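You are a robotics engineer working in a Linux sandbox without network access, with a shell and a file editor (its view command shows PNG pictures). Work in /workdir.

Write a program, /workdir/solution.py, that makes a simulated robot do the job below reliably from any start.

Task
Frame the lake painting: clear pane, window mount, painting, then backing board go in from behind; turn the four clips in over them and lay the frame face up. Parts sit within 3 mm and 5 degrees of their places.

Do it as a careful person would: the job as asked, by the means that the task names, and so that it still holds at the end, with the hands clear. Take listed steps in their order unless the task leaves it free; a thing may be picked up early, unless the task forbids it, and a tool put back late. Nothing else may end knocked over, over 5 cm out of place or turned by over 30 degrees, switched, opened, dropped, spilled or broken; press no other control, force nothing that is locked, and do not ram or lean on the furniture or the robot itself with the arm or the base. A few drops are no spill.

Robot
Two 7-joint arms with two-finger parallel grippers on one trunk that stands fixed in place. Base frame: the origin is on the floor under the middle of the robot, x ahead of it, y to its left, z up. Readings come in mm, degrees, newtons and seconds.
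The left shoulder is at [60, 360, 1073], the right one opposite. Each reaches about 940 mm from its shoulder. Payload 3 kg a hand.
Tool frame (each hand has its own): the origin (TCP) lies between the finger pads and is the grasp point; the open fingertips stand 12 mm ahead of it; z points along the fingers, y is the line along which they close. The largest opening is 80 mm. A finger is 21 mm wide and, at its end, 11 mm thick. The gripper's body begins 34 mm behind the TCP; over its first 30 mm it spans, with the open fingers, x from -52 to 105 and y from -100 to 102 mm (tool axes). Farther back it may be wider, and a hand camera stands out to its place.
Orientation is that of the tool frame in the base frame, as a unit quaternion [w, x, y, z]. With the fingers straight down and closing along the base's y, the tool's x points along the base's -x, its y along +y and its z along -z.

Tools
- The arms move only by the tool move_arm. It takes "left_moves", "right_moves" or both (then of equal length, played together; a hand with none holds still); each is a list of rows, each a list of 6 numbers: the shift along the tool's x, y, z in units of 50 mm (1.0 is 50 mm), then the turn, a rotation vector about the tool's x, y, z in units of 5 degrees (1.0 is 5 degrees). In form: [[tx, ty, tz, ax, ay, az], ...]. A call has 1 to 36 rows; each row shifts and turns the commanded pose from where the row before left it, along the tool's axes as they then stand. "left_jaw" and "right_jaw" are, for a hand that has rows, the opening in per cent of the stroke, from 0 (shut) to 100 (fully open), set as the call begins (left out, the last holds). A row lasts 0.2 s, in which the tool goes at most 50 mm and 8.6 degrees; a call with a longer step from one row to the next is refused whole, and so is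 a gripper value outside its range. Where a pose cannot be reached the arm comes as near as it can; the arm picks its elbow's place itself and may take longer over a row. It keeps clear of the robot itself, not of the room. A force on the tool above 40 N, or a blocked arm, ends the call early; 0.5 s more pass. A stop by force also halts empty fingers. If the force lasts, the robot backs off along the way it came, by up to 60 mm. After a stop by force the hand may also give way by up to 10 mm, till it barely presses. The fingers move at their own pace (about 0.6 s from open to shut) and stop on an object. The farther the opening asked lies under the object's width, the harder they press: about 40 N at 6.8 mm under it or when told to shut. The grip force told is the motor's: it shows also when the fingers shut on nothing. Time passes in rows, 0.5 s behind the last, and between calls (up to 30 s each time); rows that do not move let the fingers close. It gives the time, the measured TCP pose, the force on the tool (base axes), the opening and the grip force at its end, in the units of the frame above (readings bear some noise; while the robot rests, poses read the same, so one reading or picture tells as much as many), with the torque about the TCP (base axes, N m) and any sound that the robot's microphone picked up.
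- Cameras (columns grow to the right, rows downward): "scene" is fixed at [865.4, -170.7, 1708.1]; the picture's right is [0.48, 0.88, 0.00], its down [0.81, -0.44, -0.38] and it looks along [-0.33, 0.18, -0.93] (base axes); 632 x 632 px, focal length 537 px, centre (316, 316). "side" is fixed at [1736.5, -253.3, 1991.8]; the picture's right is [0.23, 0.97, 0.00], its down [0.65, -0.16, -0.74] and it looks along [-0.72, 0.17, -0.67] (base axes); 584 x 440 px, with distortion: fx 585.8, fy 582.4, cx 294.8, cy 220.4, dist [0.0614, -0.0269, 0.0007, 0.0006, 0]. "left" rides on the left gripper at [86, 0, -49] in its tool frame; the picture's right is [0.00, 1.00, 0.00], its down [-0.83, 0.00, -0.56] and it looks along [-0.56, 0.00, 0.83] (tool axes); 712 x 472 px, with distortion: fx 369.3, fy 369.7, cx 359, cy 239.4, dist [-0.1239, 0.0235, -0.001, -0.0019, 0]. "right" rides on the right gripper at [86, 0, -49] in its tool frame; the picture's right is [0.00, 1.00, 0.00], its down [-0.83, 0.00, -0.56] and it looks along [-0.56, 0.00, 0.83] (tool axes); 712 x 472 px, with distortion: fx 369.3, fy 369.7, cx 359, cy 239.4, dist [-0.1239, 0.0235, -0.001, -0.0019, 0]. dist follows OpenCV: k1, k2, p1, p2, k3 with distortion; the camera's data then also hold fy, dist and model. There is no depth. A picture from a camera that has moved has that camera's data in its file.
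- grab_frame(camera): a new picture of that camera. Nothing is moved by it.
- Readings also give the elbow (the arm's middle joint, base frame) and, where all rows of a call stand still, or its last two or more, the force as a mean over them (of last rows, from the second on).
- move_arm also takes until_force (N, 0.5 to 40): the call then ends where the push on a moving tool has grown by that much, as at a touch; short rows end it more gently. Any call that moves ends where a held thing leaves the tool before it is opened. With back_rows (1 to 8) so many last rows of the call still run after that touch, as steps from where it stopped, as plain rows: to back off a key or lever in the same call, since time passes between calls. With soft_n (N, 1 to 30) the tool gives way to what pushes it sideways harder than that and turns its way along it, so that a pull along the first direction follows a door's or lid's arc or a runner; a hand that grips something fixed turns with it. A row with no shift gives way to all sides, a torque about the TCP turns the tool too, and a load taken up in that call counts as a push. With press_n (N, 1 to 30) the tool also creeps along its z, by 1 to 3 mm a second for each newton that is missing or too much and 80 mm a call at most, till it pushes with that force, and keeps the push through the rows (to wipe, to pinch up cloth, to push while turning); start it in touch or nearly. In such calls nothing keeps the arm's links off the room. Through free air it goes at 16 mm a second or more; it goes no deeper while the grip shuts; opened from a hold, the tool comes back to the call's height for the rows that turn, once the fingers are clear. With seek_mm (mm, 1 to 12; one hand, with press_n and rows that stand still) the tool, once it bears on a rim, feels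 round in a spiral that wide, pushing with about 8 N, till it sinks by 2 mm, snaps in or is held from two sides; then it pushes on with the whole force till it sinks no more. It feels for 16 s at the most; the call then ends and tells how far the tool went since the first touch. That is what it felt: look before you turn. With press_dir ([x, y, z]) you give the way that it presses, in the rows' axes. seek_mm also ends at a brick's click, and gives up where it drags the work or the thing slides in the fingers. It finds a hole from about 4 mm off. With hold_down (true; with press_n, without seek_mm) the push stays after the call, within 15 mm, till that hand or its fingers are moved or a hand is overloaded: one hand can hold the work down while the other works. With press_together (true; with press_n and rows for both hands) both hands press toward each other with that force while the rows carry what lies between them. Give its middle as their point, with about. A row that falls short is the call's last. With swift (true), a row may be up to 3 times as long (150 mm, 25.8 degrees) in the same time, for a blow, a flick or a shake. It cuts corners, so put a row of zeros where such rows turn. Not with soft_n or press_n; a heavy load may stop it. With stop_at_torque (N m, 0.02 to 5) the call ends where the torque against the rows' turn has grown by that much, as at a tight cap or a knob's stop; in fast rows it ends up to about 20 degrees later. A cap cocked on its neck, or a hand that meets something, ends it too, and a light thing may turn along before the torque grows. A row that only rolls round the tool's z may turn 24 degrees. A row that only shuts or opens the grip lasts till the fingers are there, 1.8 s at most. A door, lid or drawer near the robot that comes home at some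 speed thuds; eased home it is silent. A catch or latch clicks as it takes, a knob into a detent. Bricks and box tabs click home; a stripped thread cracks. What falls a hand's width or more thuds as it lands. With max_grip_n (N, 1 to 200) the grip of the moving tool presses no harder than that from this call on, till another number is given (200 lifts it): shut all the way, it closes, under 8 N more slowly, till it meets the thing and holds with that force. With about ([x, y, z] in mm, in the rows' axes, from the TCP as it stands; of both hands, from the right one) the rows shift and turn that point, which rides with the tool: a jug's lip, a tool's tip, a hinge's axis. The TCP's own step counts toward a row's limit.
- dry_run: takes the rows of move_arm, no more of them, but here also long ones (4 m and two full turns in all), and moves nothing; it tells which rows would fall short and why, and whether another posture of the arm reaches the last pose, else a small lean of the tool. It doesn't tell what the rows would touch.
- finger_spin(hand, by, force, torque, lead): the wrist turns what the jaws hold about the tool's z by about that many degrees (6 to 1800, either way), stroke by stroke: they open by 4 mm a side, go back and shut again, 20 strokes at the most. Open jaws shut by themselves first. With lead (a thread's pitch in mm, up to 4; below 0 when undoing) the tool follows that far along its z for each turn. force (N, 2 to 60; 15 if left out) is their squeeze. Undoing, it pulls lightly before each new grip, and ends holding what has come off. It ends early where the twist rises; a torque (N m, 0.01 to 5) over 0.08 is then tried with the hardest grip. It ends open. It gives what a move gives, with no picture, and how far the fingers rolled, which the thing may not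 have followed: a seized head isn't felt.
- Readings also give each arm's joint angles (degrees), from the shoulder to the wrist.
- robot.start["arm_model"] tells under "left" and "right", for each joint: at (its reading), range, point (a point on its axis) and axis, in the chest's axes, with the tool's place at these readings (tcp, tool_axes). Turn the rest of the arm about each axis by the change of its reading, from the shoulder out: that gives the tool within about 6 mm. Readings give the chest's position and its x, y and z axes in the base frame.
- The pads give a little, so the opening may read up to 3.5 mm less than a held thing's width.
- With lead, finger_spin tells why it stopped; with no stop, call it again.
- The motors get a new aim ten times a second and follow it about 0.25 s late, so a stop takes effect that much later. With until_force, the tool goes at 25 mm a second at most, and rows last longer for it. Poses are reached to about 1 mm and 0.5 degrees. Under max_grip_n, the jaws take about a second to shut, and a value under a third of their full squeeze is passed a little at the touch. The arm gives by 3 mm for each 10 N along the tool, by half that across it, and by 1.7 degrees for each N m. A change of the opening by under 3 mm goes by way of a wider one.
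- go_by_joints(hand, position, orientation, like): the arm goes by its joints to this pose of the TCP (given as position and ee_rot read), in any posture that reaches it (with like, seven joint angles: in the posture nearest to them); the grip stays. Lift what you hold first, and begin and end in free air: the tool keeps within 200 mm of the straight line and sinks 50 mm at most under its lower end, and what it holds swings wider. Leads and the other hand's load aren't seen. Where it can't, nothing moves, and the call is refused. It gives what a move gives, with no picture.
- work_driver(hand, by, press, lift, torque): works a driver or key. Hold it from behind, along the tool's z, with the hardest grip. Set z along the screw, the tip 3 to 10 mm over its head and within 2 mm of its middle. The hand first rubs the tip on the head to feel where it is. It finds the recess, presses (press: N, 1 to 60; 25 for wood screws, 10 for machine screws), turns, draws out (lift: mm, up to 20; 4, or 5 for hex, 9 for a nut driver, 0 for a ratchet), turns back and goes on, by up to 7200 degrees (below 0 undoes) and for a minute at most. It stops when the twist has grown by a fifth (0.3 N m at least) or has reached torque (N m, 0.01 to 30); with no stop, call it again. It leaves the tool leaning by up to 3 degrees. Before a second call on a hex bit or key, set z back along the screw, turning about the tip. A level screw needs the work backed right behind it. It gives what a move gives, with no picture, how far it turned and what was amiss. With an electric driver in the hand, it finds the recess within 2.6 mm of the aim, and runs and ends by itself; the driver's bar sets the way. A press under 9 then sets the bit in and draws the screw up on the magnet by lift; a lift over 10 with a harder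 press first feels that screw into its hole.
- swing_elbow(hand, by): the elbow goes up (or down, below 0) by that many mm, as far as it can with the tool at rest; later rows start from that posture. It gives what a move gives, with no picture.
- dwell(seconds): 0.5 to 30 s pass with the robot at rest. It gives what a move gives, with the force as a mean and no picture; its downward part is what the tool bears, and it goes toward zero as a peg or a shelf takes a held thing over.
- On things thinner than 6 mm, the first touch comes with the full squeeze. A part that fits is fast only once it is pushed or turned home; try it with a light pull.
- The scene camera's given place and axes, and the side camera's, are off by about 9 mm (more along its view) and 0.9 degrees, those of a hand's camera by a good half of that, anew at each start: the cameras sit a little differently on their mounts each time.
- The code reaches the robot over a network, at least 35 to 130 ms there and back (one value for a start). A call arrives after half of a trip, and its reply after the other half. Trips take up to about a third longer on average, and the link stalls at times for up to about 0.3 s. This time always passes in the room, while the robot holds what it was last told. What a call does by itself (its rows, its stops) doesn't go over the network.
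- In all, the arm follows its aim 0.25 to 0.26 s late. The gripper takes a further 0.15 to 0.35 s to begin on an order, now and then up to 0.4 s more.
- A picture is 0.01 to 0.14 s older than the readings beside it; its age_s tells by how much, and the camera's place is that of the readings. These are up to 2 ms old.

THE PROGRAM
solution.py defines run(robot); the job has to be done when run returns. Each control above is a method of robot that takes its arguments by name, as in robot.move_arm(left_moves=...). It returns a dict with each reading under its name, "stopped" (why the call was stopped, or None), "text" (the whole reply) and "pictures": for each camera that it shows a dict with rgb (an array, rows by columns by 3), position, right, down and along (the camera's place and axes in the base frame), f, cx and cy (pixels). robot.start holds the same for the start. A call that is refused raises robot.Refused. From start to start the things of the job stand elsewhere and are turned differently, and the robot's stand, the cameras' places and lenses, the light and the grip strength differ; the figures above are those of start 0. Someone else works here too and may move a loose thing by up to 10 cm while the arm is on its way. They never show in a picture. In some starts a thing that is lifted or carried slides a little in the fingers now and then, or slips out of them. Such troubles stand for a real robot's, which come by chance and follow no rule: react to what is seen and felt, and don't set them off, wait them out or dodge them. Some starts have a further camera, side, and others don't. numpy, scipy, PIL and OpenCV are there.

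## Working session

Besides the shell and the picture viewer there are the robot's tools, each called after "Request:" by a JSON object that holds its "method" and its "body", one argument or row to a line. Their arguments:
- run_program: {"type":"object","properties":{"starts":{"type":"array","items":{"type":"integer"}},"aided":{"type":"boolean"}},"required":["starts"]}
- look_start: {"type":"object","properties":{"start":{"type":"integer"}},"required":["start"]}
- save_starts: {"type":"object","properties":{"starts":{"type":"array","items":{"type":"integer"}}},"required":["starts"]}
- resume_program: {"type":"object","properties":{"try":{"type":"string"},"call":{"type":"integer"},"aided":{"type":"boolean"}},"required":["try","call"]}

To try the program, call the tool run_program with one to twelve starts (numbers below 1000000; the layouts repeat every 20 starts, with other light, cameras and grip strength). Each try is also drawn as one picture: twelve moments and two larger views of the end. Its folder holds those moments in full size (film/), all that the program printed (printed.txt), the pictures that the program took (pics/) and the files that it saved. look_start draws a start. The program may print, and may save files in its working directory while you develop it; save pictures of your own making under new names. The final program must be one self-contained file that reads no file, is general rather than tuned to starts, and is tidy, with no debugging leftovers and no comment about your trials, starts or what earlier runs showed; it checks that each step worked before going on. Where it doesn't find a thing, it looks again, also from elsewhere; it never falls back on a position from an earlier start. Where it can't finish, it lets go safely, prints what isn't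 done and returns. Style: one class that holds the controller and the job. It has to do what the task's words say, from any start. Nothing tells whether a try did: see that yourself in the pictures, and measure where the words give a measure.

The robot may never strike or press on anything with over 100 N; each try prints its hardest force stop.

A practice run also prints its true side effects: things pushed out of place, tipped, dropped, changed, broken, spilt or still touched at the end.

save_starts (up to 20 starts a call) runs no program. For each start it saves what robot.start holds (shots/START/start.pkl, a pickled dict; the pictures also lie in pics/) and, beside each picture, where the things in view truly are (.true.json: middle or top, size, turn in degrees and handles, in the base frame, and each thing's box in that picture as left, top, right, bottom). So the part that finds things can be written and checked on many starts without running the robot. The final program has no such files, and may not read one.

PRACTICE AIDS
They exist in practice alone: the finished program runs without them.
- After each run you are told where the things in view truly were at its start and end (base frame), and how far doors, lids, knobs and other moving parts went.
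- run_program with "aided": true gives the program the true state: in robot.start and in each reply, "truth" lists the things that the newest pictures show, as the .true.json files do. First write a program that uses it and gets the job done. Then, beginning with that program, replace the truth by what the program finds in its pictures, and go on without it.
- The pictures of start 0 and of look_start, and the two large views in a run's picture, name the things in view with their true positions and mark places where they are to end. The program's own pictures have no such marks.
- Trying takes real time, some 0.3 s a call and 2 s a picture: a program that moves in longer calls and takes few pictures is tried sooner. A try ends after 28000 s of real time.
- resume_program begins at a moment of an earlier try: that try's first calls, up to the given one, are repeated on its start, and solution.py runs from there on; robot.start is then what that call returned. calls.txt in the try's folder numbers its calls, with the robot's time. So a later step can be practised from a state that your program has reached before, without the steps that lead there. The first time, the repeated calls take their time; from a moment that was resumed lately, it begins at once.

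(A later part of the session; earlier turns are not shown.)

View /workdir/tmp/sheet0.png

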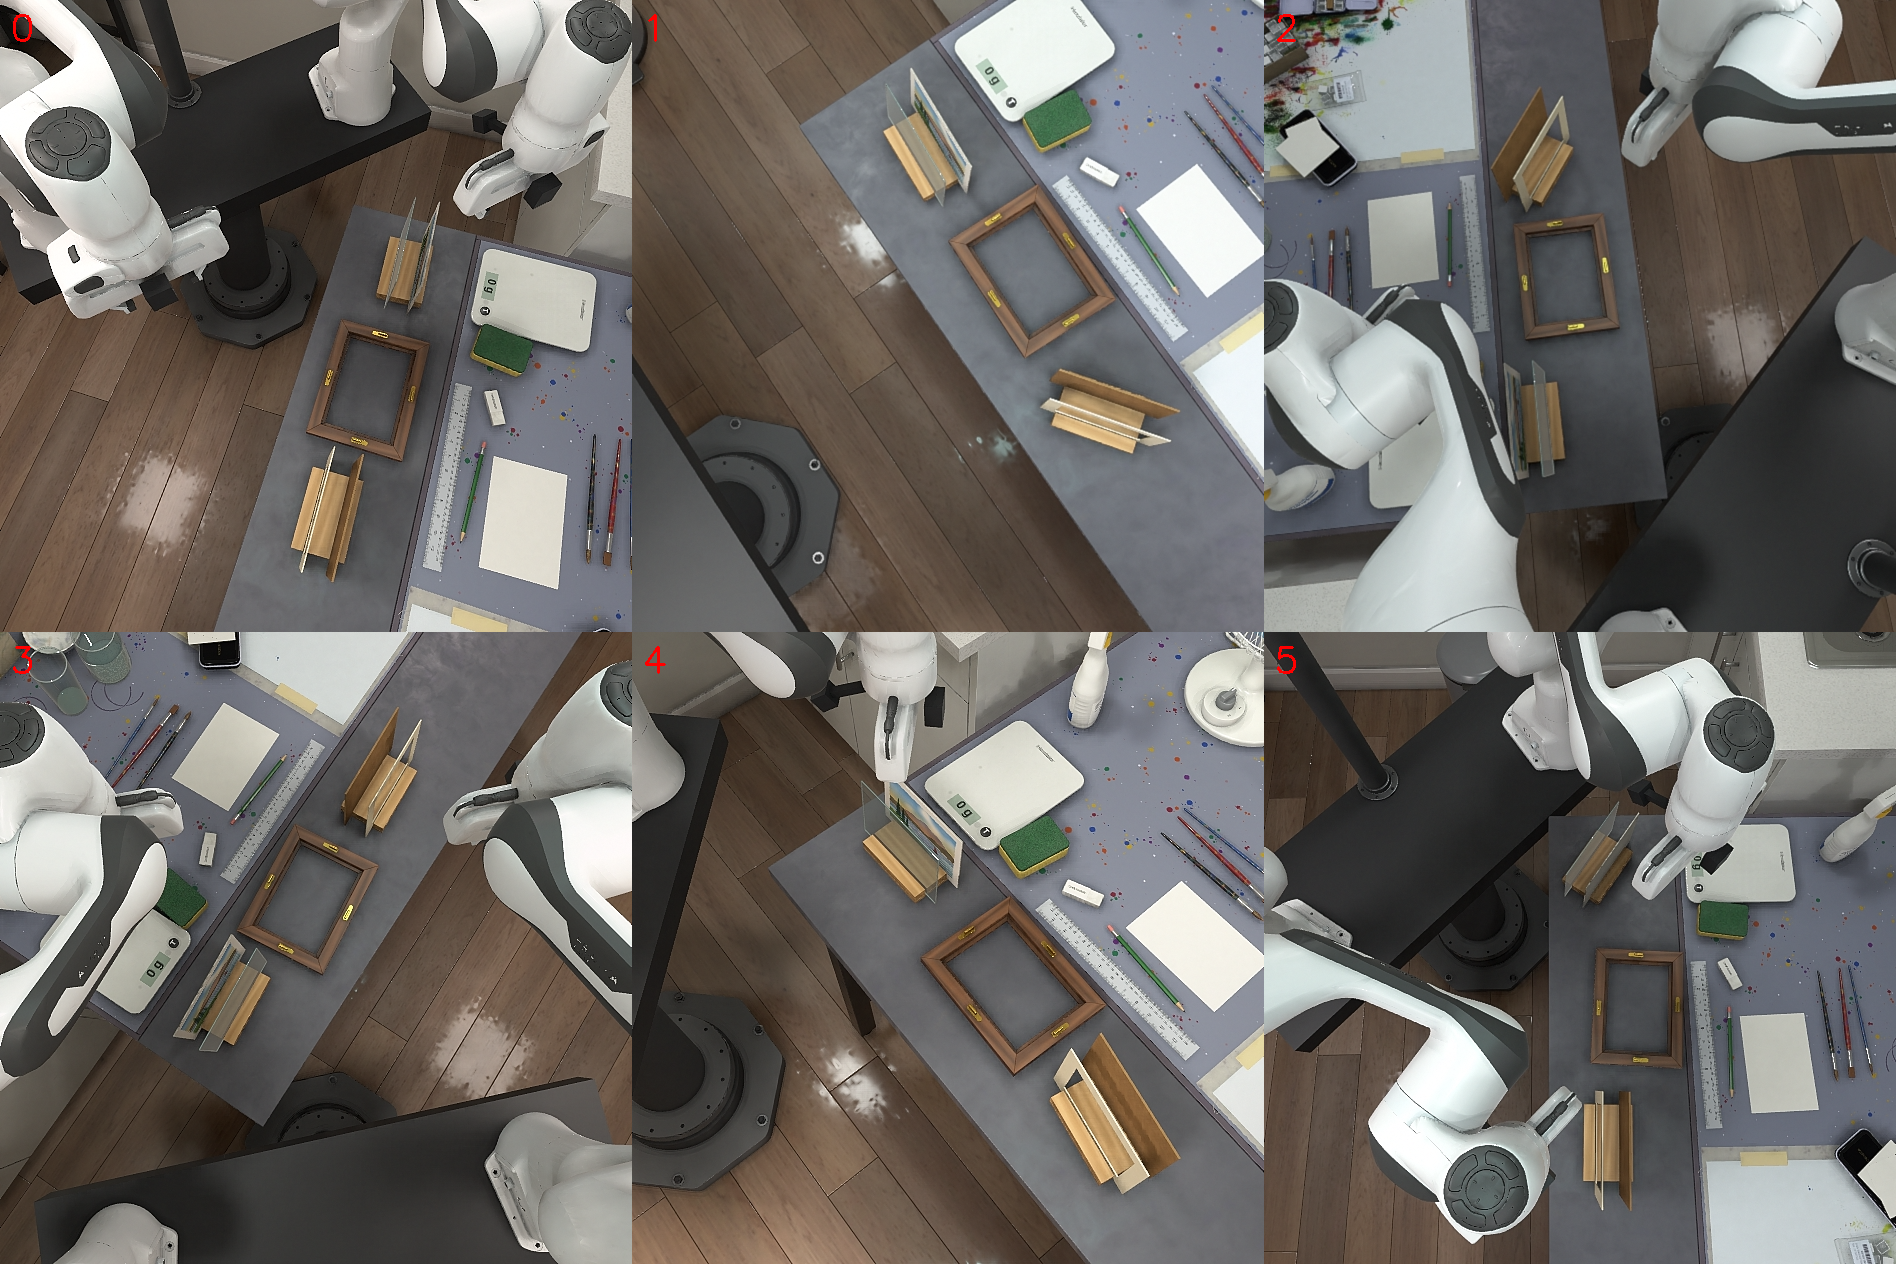

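View /workdir/tmp/sheet1.png

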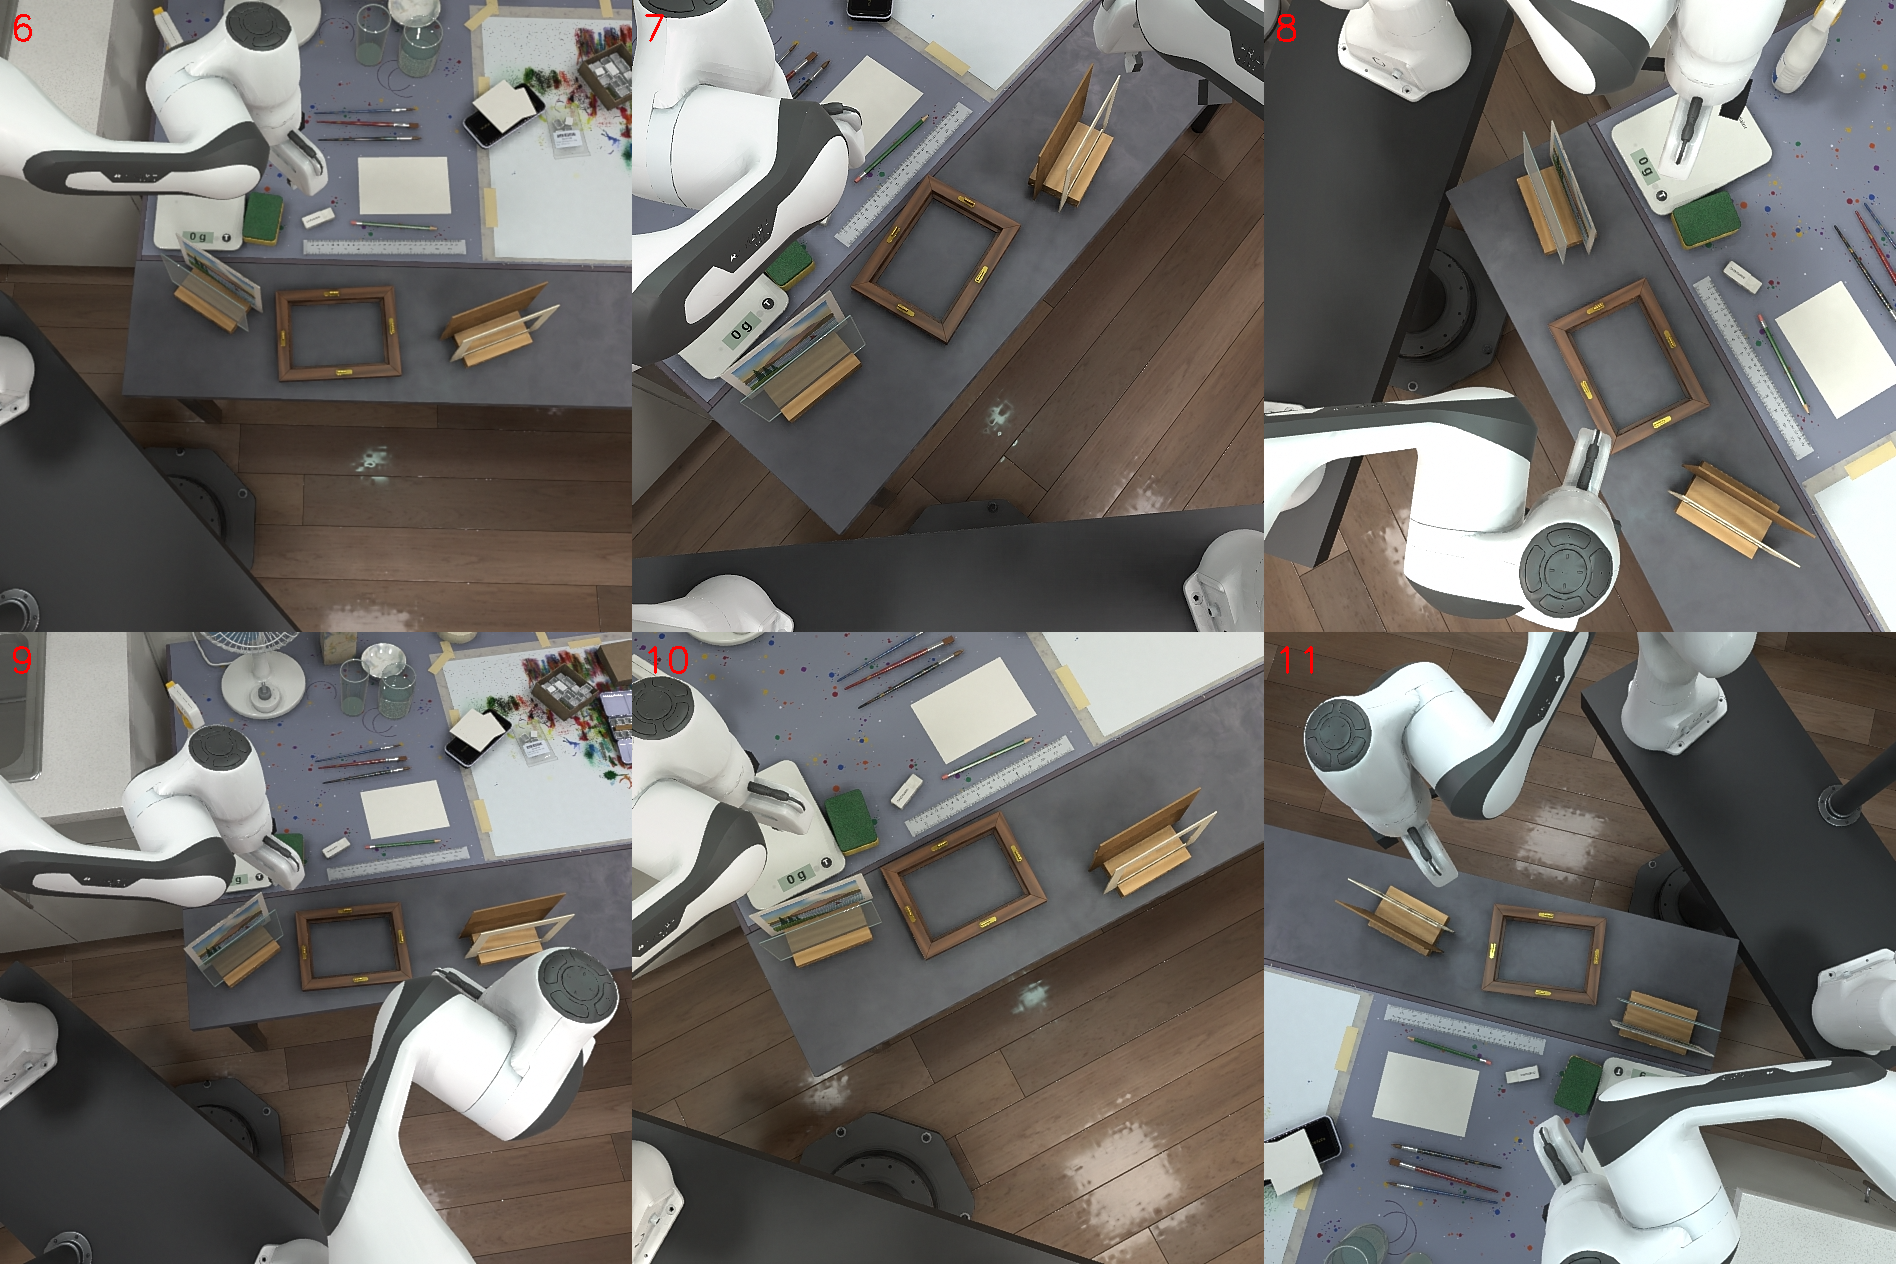

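View /workdir/tmp/sheet2.png

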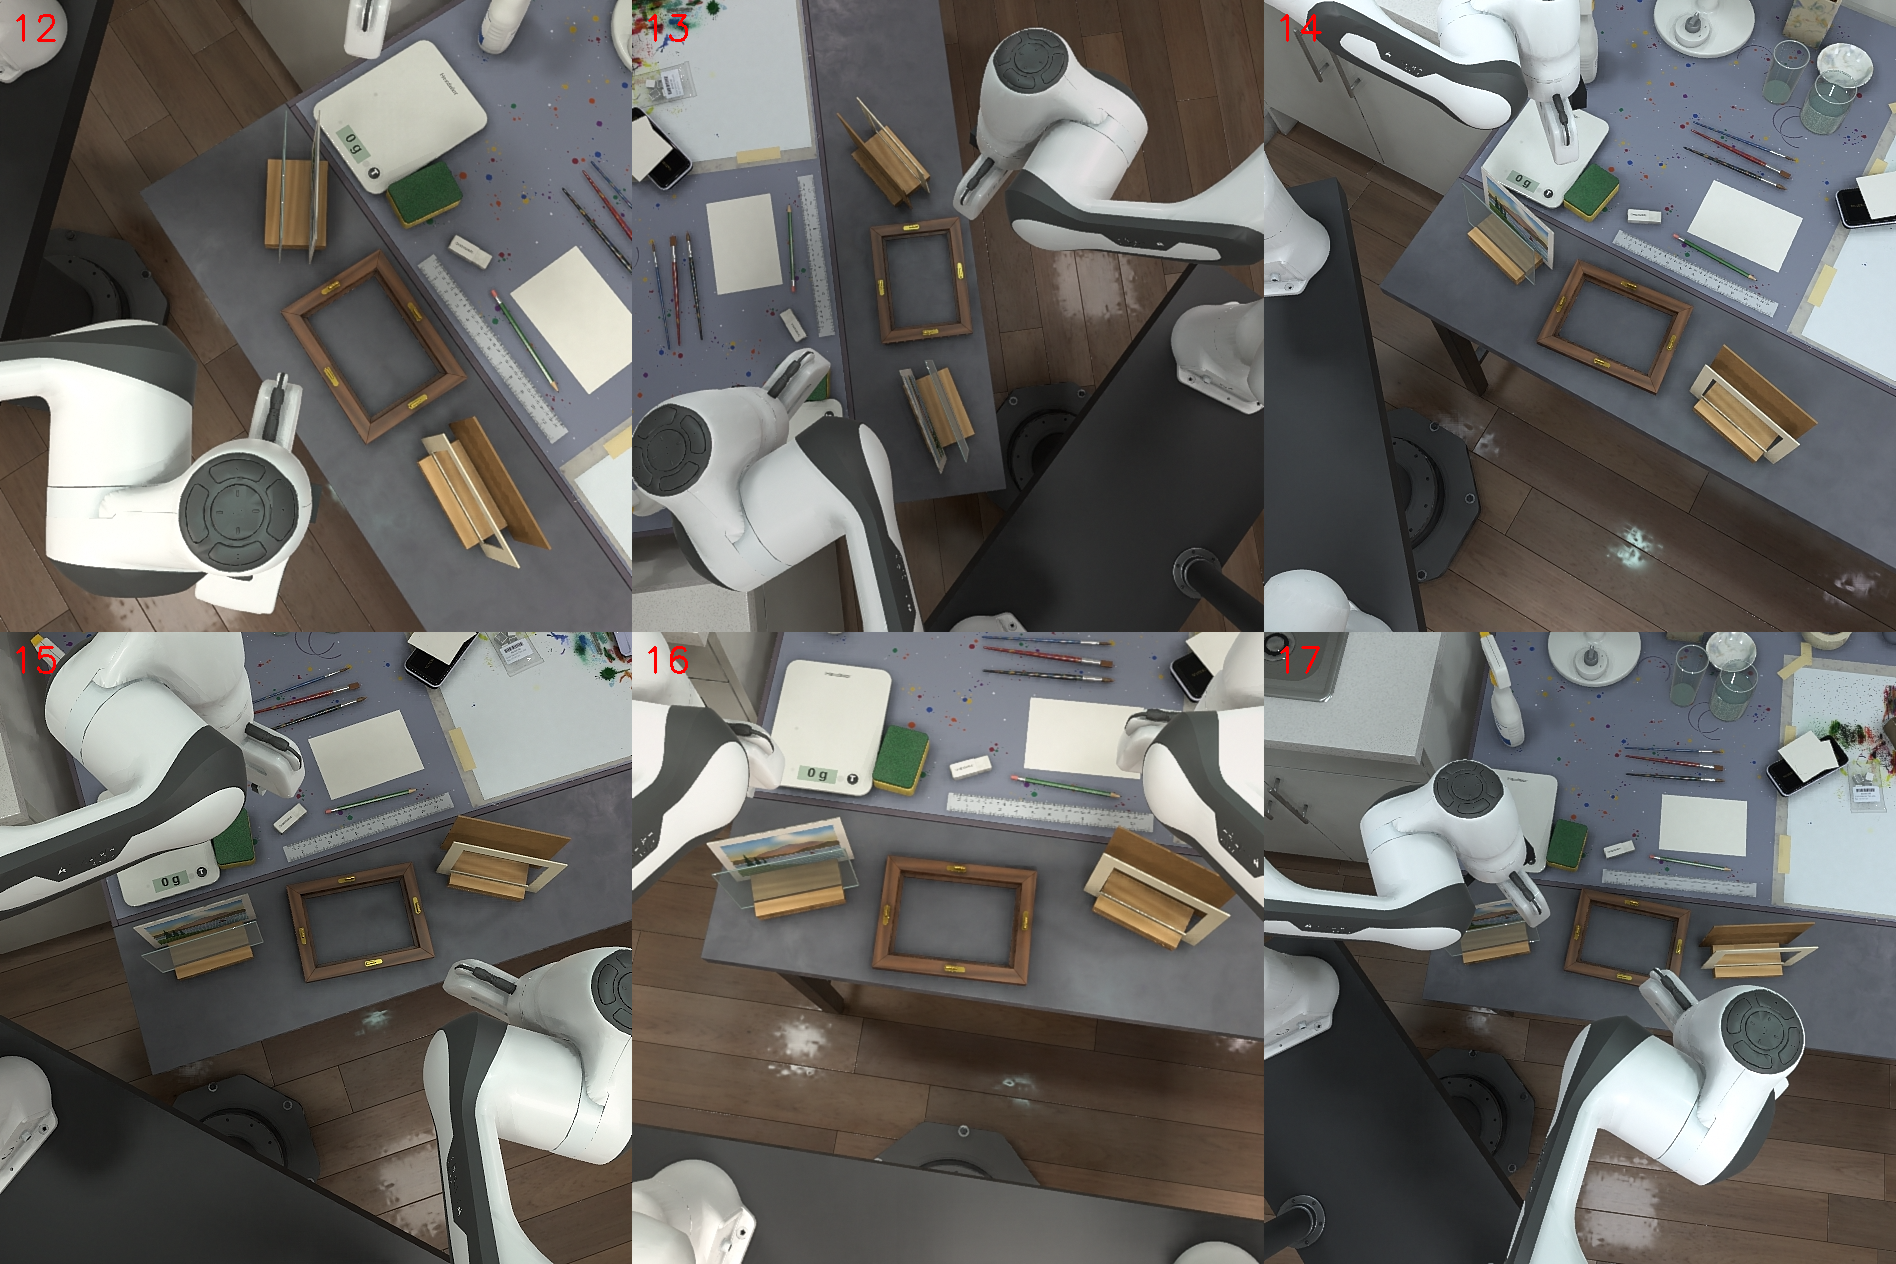

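View /workdir/tmp/sheet3.png

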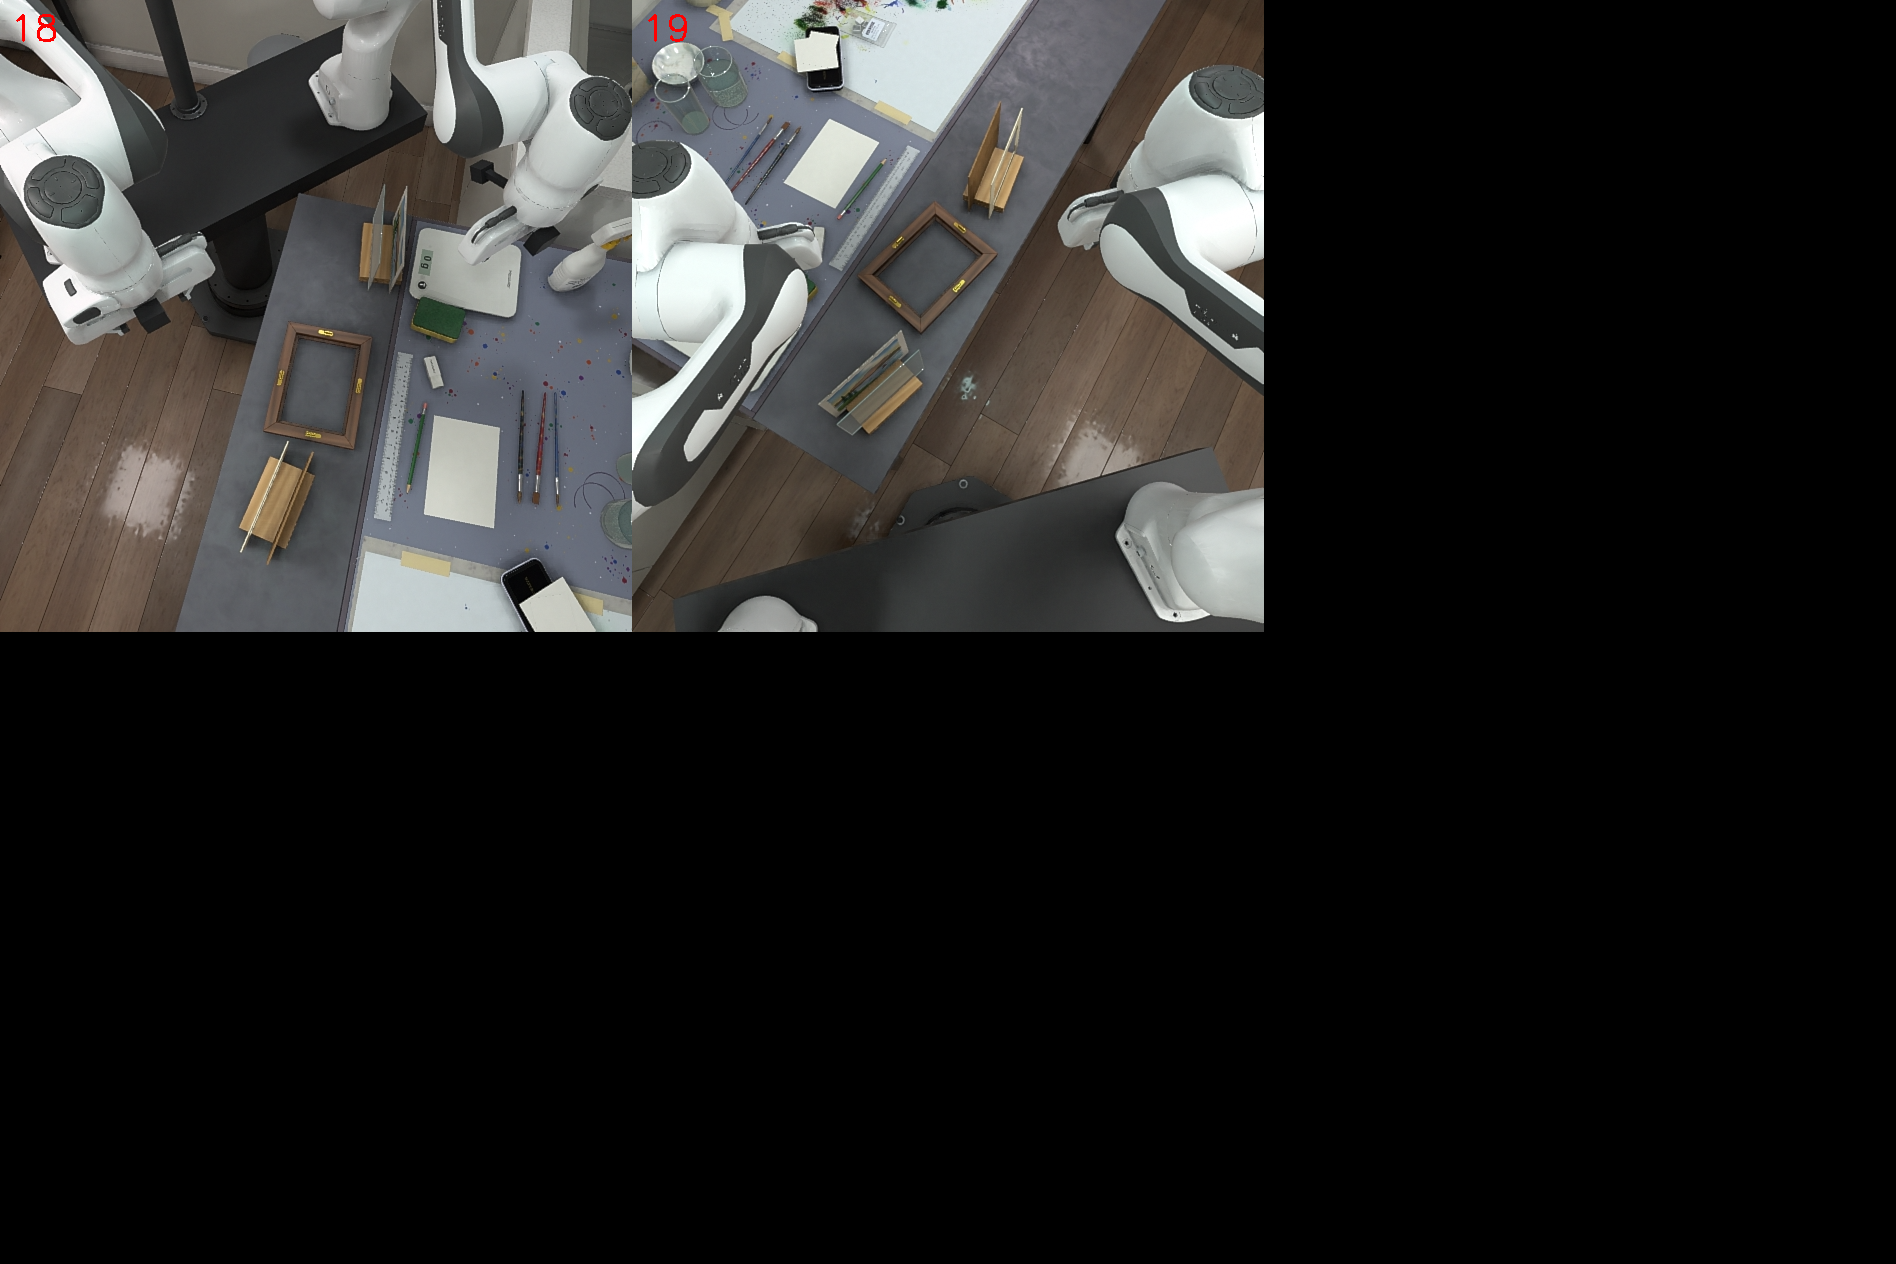

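```bash
cd /workdir; mkdir -p dev; cat > dev/base.py <<'EOF'
import numpy as np, cv2, pickle, time, json
from scipy.spatial.transform import Rotation as Rot
np.set_printoptions(precision=2, suppress=True, linewidth=150)
Z = np.array([0., 0., 1.])
def unit(v):
    v = np.asarray(v, float); return v / np.linalg.norm(v)
def rot(axis, deg): return Rot.from_rotvec(unit(axis) * np.radians(deg)).as_matrix()
def quatR(q): return Rot.from_quat([q[1], q[2], q[3], q[0]]).as_matrix()
def Rquat(R):
    q = Rot.from_matrix(R).as_quat(); return [float(q[3]), float(q[0]), float(q[1]), float(q[2])]
def axes(z, y):
    z = unit(z); x = unit(np.cross(y, z)); return np.column_stack([x, np.cross(z, x), z])
def heading(deg): return np.array([np.cos(np.radians(deg)), np.sin(np.radians(deg)), 0.])
class Dev:
    def __init__(s, robot):
        s.r = robot; s.last = robot.start; s.shots = []
    def pose(s, h): return np.array(s.last[h + '_position'], float), quatR(s.last[h + '_ee_rot'])
    def rows(s, h, way, step=45., turn=8., start=None):
        p, R = start or s.pose(h); rows = []
        for q, Q in way:
            q = np.asarray(q, float)
            rv = Rot.from_matrix(R.T @ Q).as_rotvec()
            n = max(1, int(np.ceil(max(np.linalg.norm(q - p) / step, np.degrees(np.linalg.norm(rv)) / turn))))
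            d = (q - p) / n; dR = Rot.from_rotvec(rv / n).as_matrix()
            for i in range(n):
                rows.append([float(v) for v in np.r_[R.T @ d / 50, np.degrees(rv / n) / 5]]); R = R @ dR
            p, R = q, Q
        return rows
    def go(s, h, p, R, jaw=None, step=45., turn=8., **kw): return s.path(h, [(p, R)], jaw, step, turn, **kw)
    def path(s, h, way, jaw=None, step=45., turn=8., **kw):
        rows = s.rows(h, way, step, turn)
        for i in range(0, len(rows), 36):
            a = {h + '_moves': rows[i:i + 36]}
            if jaw is not None: a[h + '_jaw'] = jaw / 0.8
            s.last = s.r.move_arm(**a, **kw)
            if s.last['stopped']: break
        p, R = s.pose(h)
        print(h, 'at', p, 'err', p - way[-1][0], np.degrees(Rot.from_matrix(R.T @ way[-1][1]).as_rotvec()), 'F', s.last[h + '_contact_force'], 'gap', s.last[h + '_finger_gap'], s.last['stopped'], s.last[h + '_joint angles'], list(s.last['pictures']))
        return s.last
    def jaw(s, h, mm, n=1, **kw):
        s.last = s.r.move_arm(**{h + '_moves': [[0] * 6] * n, h + '_jaw': mm / 0.8}, **kw)
        print(h, 'gap', s.last[h + '_finger_gap'], s.last[h + '_grasp_force'], s.last[h + '_contact_force'], s.last['stopped'])
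    def snap(s, cam, tag=''):
        o = s.r.grab_frame(camera=cam); pic = o['pictures'][cam]
        s.shots.append(dict(tag=tag, cam=cam, pic=pic, truth=o.get('truth'), read={k: v for k, v in o.items() if k not in ('pictures', 'truth')}))
        return pic
    def save(s):
        pickle.dump(s.shots, open('shots.pkl', 'wb'))
    def camgo(s, h, target, view, dist, right, **kw):
        # camera looks along view at target from dist; picture's right = right
        Rc = axes(view, np.cross(view, right))   # columns right, down, along
        M = np.array([[0, 1, 0], [-.8271, 0, -.562], [-.562, 0, .8271]]).T
        R = Rc @ M.T
        c = np.asarray(target, float) - unit(view) * dist
        return s.go(h, c - R @ np.array([86, 0, -49.]), R, **kw)
def thing(truth, name):
    t = truth['things'] if isinstance(truth, dict) else truth
    return [x for x in t if x['name'] == name]
EOF
cat > dev/e1.py <<'EOF'
def run(robot):
    d = Dev(robot)
    print(type(robot.start['truth']))
    fr = thing(robot.start['truth'], 'picture frame')[0]
    c = np.array(fr['centre']); u = heading(fr['yaw'] + 180); n = np.cross(u, Z)   # u: to the left, n: away
    print(c, u, n)
    p, R = d.pose('left'); d.go('left', p + [-100, 200, 50], R)
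    print(d.last['text'])
    d.camgo('right', c, -Z + 0.3 * n, 300, u); d.snap('right', 'top300')
    d.camgo('right', c, -Z + 0.3 * n, 190, u); d.snap('right', 'top190')
    print(d.last['text'])
    b = c + 75 * n + 9 * Z
    d.camgo('right', b, -Z + 1.0 * n, 150, u); d.snap('right', 'farclip')
    b = c - 75 * n + 9 * Z
    d.camgo('right', b, -Z + 1.0 * n, 130, u); d.snap('right', 'nearclip')
    d.camgo('right', b, -Z + 0.3 * n, 125, u); d.snap('right', 'nearclip top')
    d.camgo('right', c, -Z + 0.5 * n, 350, u)
    m = np.array(thing(robot.start['truth'], 'window mount')[0]['centre'])
    d.camgo('right', m, -Z + 1.0 * n, 300, u); d.snap('right', 'mount')
    d.camgo('right', m, -Z + 0.3 * n, 260, u); d.snap('right', 'mount top')
    d.camgo('right', c, -Z + 0.5 * n, 350, u)
    m = np.array(thing(robot.start['truth'], 'clear pane')[0]['centre'])
    d.camgo('right', m, -Z + 1.0 * n, 300, u); d.snap('right', 'pane')
    d.snap('scene'); d.snap('side')
    d.save()
EOF
cat dev/base.py dev/e1.py > solution.py
```

```text
(no output)
```

Request:
{"method": "run_program", "body": {
  "starts": [0],
  "aided": true
}}

```text
start 0: the program ran to its end; ended at 23 s after 21 calls; force stops 0; side effects: none; picture: runs/002_start0/film.png
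truly, at the start (base frame, mm): picture frame middle [673.0, 25.0, 769.0], turned -45.0 degrees; clear pane middle [491.0, 190.0, 829.0], turned -43.0 degrees; window mount middle [813.0, -158.0, 829.0], turned -44.0 degrees; lake painting middle [521.0, 223.0, 829.0], turned -43.0 degrees; backing board middle [843.0, -126.0, 829.0], turned -44.0 degrees; kitchen scale tare button middle [650.0, 289.0, 779.0], slid to -0.0 (shut 0.0, open 2.0); slotted block middle [503.0, 204.0, 771.0], turned -43.0 degrees; kitchen scale middle [672.0, 389.0, 769.0], turned -45.0 degrees; sponge middle [728.0, 271.0, 776.0]; left frame clip middle [599.0, 93.0, 782.0], turned to 0.0 degrees (shut 0.0, open 90.0); front frame clip middle [723.0, 81.0, 782.0], turned to 0.0 degrees (shut 0.0, open 90.0); back frame clip middle [623.0, -31.0, 782.0], turned to 0.0 degrees (shut 0.0, open 90.0); eraser middle [810.0, 202.0, 766.0], turned -20.0 degrees; water mister trigger middle [807.0, 603.0, 940.0], turned to -0.0 degrees (shut 0.0, open 20.0); water mister middle [799.0, 573.0, 872.0], turned -105.0 degrees; right frame clip middle [747.0, -43.0, 782.0], turned to 0.0 degrees (shut 0.0, open 90.0)
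truly, at the end (base frame, mm): picture frame middle [673.0, 25.0, 769.0], turned -45.0 degrees; clear pane middle [491.0, 190.0, 829.0], turned -43.0 degrees; window mount middle [813.0, -158.0, 829.0], turned -44.0 degrees; lake painting middle [521.0, 223.0, 829.0], turned -43.0 degrees; backing board middle [843.0, -126.0, 829.0], turned -44.0 degrees; slotted block middle [503.0, 204.0, 771.0], turned -43.0 degrees; left frame clip middle [599.0, 93.0, 782.0], turned to 0.0 degrees (shut 0.0, open 90.0); back frame clip middle [623.0, -31.0, 782.0], turned to 0.0 degrees (shut 0.0, open 90.0); kitchen scale tare button middle [650.0, 289.0, 779.0], slid to -0.0 (shut 0.0, open 2.0); water mister trigger middle [807.0, 603.0, 940.0], turned to -0.0 degrees (shut 0.0, open 20.0); front frame clip middle [723.0, 81.0, 782.0], turned to 0.0 degrees (shut 0.0, open 90.0); kitchen scale middle [672.0, 389.0, 769.0], turned -45.0 degrees; water mister middle [799.0, 573.0, 872.0], turned -105.0 degrees; sponge middle [728.0, 271.0, 776.0]; right frame clip middle [747.0, -43.0, 782.0], turned to 0.0 degrees (shut 0.0, open 90.0)
truly, parts that move: kitchen scale tare button slides from 0 (shut) to 2 (open) mm: -0 at the start, -0 to -0 on the way, -0 at the end; left frame clip turns from 0 (shut) to 90 (open) degrees: 0 at the start, 0 to 0 on the way, 0 at the end; front frame clip turns from 0 (shut) to 90 (open) degrees: 0 at the start, 0 to 0 on the way, 0 at the end; back frame clip turns from 0 (shut) to 90 (open) degrees: 0 at the start, 0 to 0 on the way, 0 at the end; water mister trigger turns from 0 (shut) to 20 (open) degrees: -0 at the start, -0 to -0 on the way, -0 at the end; right frame clip turns from 0 (shut) to 90 (open) degrees: 0 at the start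, 0 to 0 on the way, 0 at the end
[46.4, -346.8, 1399.1]
left joints allow a turn about the tool's z of: [240.0, -140.0]
chest position: [-0.0, 0.1, 1073.1]
chest axes: [[1.0, 0.0002, 0.0], [-0.0002, 1.0, 0.0], [0.0, 0.0, 1.0]]
right at [659.8  13.1 984. ] err [0.18 1.48 0.24] [ 0.18 -0.1   0.12] F [-0.3, -0.2, 1.1] gap 79.9 None [24.5, 49.4, 15.4, 55.4, -14.1, 94.0, -7.4] []
right at [684.4  31.9 878.1] err [ 2.43 -2.07 -0.3 ] [-0.31 -0.07 -0.07] F [-0.4, 0.5, -0.6] gap 79.9 None [27.8, 66.3, 13.3, 40.2, -15.3, 91.8, -8.0] []
clock: 6.0
left_position: [475.6, 490.9, 1100.6]
left_ee_rot: [0.0, 0.0, 1.0, 0.0]
left_contact_force: [-0.7, 0.1, 0.2]
left_torque: [-0.01, 0.0, -0.01]
left_finger_gap: 80.0
left_grasp_force: 0.1
left_joint angles: [-5.7, -21.1, -10.8, 136.1, -4.3, 64.7, -13.9]
left_elbow: [19.1, 371.5, 1401.1]
right_position: [684.4, 31.9, 878.1]
right_ee_rot: [-0.14, -0.378, 0.913, -0.061]
right_contact_force: [-0.4, 0.5, -0.6]
right_torque: [-0.02, 0.01, 0.0]
right_finger_gap: 79.9
right_grasp_force: 0.0
right_joint angles: [27.8, 66.3, 13.3, 40.2, -15.3, 91.8, -8.0]
right_elbow: [337.9, -190.9, 1127.1]
right joints allow a turn about the tool's z of: [130.0, -200.0]
chest position: [0.1, -0.0, 1073.1]
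chest axes: [[1.0, 0.0, 0.0], [0.0, 1.0, 0.0], [0.0, 0.0, 1.0]]
right at [716.6  68.1 852.6] err [-0.66 -1.16  0.54] [ 0.08  0.05 -0.23] F [0.0, -0.7, 0.3] gap 79.9 None [20.8, 53.9, 16.7, 73.5, -15.1, 44.1, -5.2] []
right at [620.7 -25.7 837.5] err [-0.49  1.11 -0.42] [ 0.1   0.3  -0.23] F [-0.1, -0.3, -0.2] gap 79.9 None [12.7, 34.7, 17.6, 111.9, -15.3, 24.9, -5.0] []
right at [642.2  -6.6 825.7] err [ 0.05 -0.75  0.56] [-0.18 -0.13  0.06] F [-0.9, 0.4, -0.7] gap 79.9 None [22.4, 52.4, 14.1, 74.0, -15.6, 72.8, -5.3] []
right at [ 616.6  -29.6 1020.8] err [-1.39  0.41 -1.27] [-0.03 -0.08 -0.1 ] F [0.8, 0.3, -0.2] gap 79.9 None [16.4, 25.1, 17.9, 91.1, -9.6, 72.7, -8.3] []
right at [ 730.3 -241.7 1009.9] err [1.07 0.07 0.78] [0.03 0.01 0.4 ] F [-0.5, 0.2, 0.2] gap 79.9 None [-3.8, 22.3, 14.1, 100.6, 1.4, 48.9, -37.3] []
right at [ 791.7 -179.2 1007.7] err [-16.05 -15.95   2.25] [ 0.19  6.01 -0.19] F [0.2, 0.2, 0.4] gap 79.9 None [13.0, 62.0, 8.2, 29.1, -12.5, 99.4, -28.2] []
right at [ 617.8  -30.3 1021.5] err [-0.19 -0.29 -0.57] [-0.36 -0.21  0.14] F [0.7, 0.1, -0.5] gap 79.9 None [15.6, 25.5, 18.8, 90.6, -10.3, 73.2, -8.2] []
right at [ 407.   106.9 1008.5] err [-0.23  0.67 -0.62] [ 0.15  0.2  -0.13] F [-0.7, -0.3, 0.8] gap 79.9 None [25.4, 5.7, 28.4, 125.2, -6.6, 38.9, 13.3] []
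```

```bash
cd /workdir; ls runs/002_start0 runs/002_start0/pics | head -60; head -30 runs/002_start0/calls.txt | cut -c1-200; cat > dev/show.py <<'EOF'
import sys, pickle, numpy as np, cv2
def montage(ims, cols, out, scale=1.0):
    h = max(i.shape[0] for i in ims); w = max(i.shape[1] for i in ims)
    rows = (len(ims) + cols - 1) // cols
    M = np.zeros((rows * h, cols * w, 3), np.uint8)
    for k, i in enumerate(ims):
        M[k // cols * h:k // cols * h + i.shape[0], k % cols * w:k % cols * w + i.shape[1]] = i
    if scale != 1: M = cv2.resize(M, None, fx=scale, fy=scale, interpolation=cv2.INTER_AREA if scale < 1 else cv2.INTER_CUBIC)
    cv2.imwrite(out, M)
if __name__ == '__main__':
    S = pickle.load(open(sys.argv[1] + '/shots.pkl', 'rb'))
    idx = eval('[' + sys.argv[2] + ']') if sys.argv[2] != 'all' else range(len(S))
    ims = []
    for i in idx:
        im = S[i]['pic']['rgb'][..., ::-1].copy()
        cv2.putText(im, f"{i} {S[i]['tag']}", (5, 20), 0, 0.7, (0, 0, 255), 2); ims.append(im)
    montage(ims, int(sys.argv[3]), 'tmp/v.png', float(sys.argv[4]) if len(sys.argv) > 4 else 1)
EOF
python3 dev/show.py runs/002_start0 1,2,3,4,5,7 2
```

```text
runs/002_start0:
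calls.txt
film
film.png
pics
printed.txt
shots.pkl
solution.py

runs/002_start0/pics:
000_left.json
000_left.png
000_right.json
000_right.png
000_scene.json
000_scene.png
000_side.json
000_side.png
003_right.json
003_right.png
006_right.json
006_right.png
008_right.json
008_right.png
010_right.json
010_right.png
013_right.json
013_right.png
016_right.json
016_right.png
019_right.json
019_right.png
022_right.json
022_right.png
023_scene.json
023_scene.png
024_side.json
024_side.png
1 2.0 s move_arm
2 4.0 s move_arm
3 4.1 s grab_frame
4 6.0 s move_arm
5 6.1 s grab_frame
6 8.2 s move_arm
7 8.3 s grab_frame
8 9.7 s move_arm
9 9.8 s grab_frame
10 11.2 s move_arm
11 11.2 s grab_frame
12 12.8 s move_arm
13 15.4 s move_arm
14 15.4 s grab_frame
15 18.1 s move_arm
16 18.1 s grab_frame
17 20.3 s move_arm
18 22.3 s move_arm
19 22.3 s grab_frame
20 22.4 s grab_frame
21 22.5 s grab_frame
```

View /workdir/tmp/v.png

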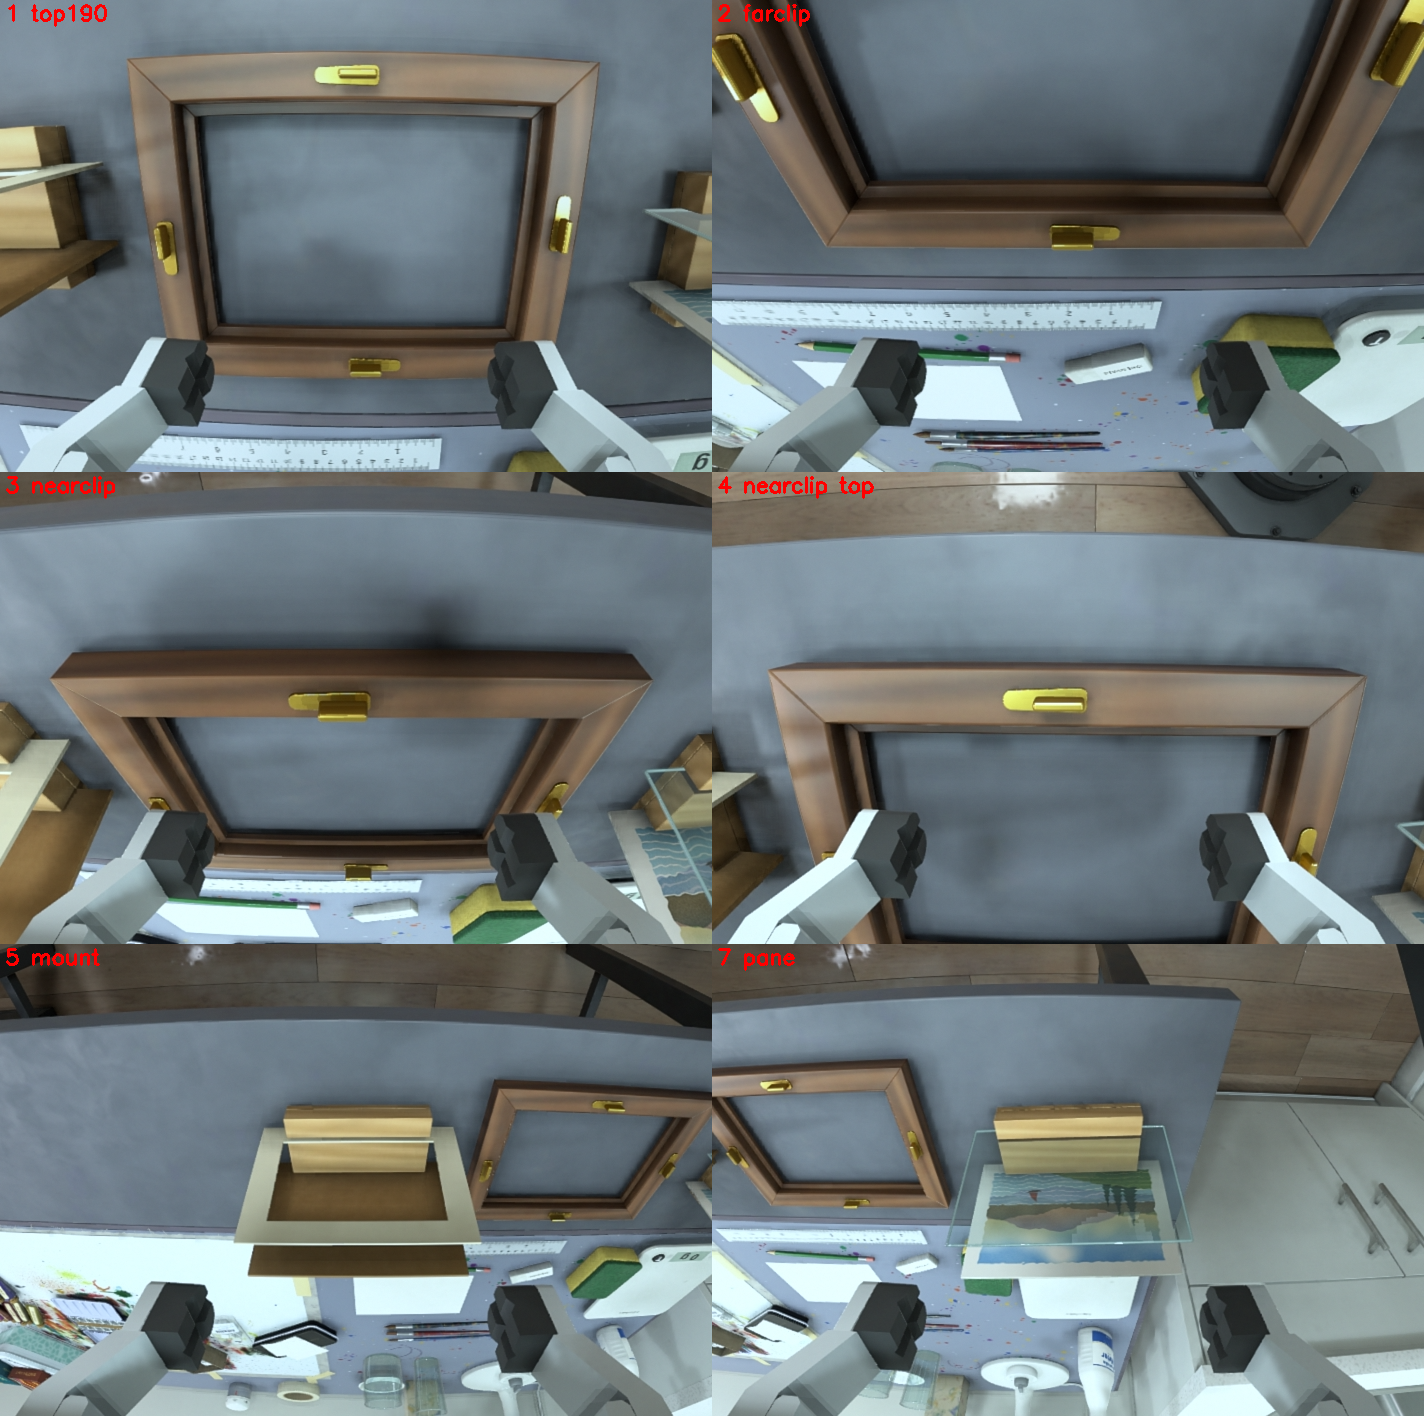

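```bash
cd /workdir; cat > tmp/z.py <<'EOF'
import pickle, cv2, sys
sys.path.insert(0,'dev'); from show import montage
S=pickle.load(open('runs/002_start0/shots.pkl','rb'))
def crop(i,x,y,w=120,h=90,k=5):
    im=S[i]['pic']['rgb'][y:y+h,x:x+w,::-1]
    im=(255*(im/255.)**0.7).astype('uint8')
    return cv2.resize(im,None,fx=k,fy=k,interpolation=cv2.INTER_CUBIC)
montage([crop(1,115,50),crop(2,90,160),crop(3,270,190),crop(4,275,185),crop(2,590,5),crop(4,560,190)],3,'tmp/v.png')
EOF
python3 tmp/z.py
```

```text
(no output)
```

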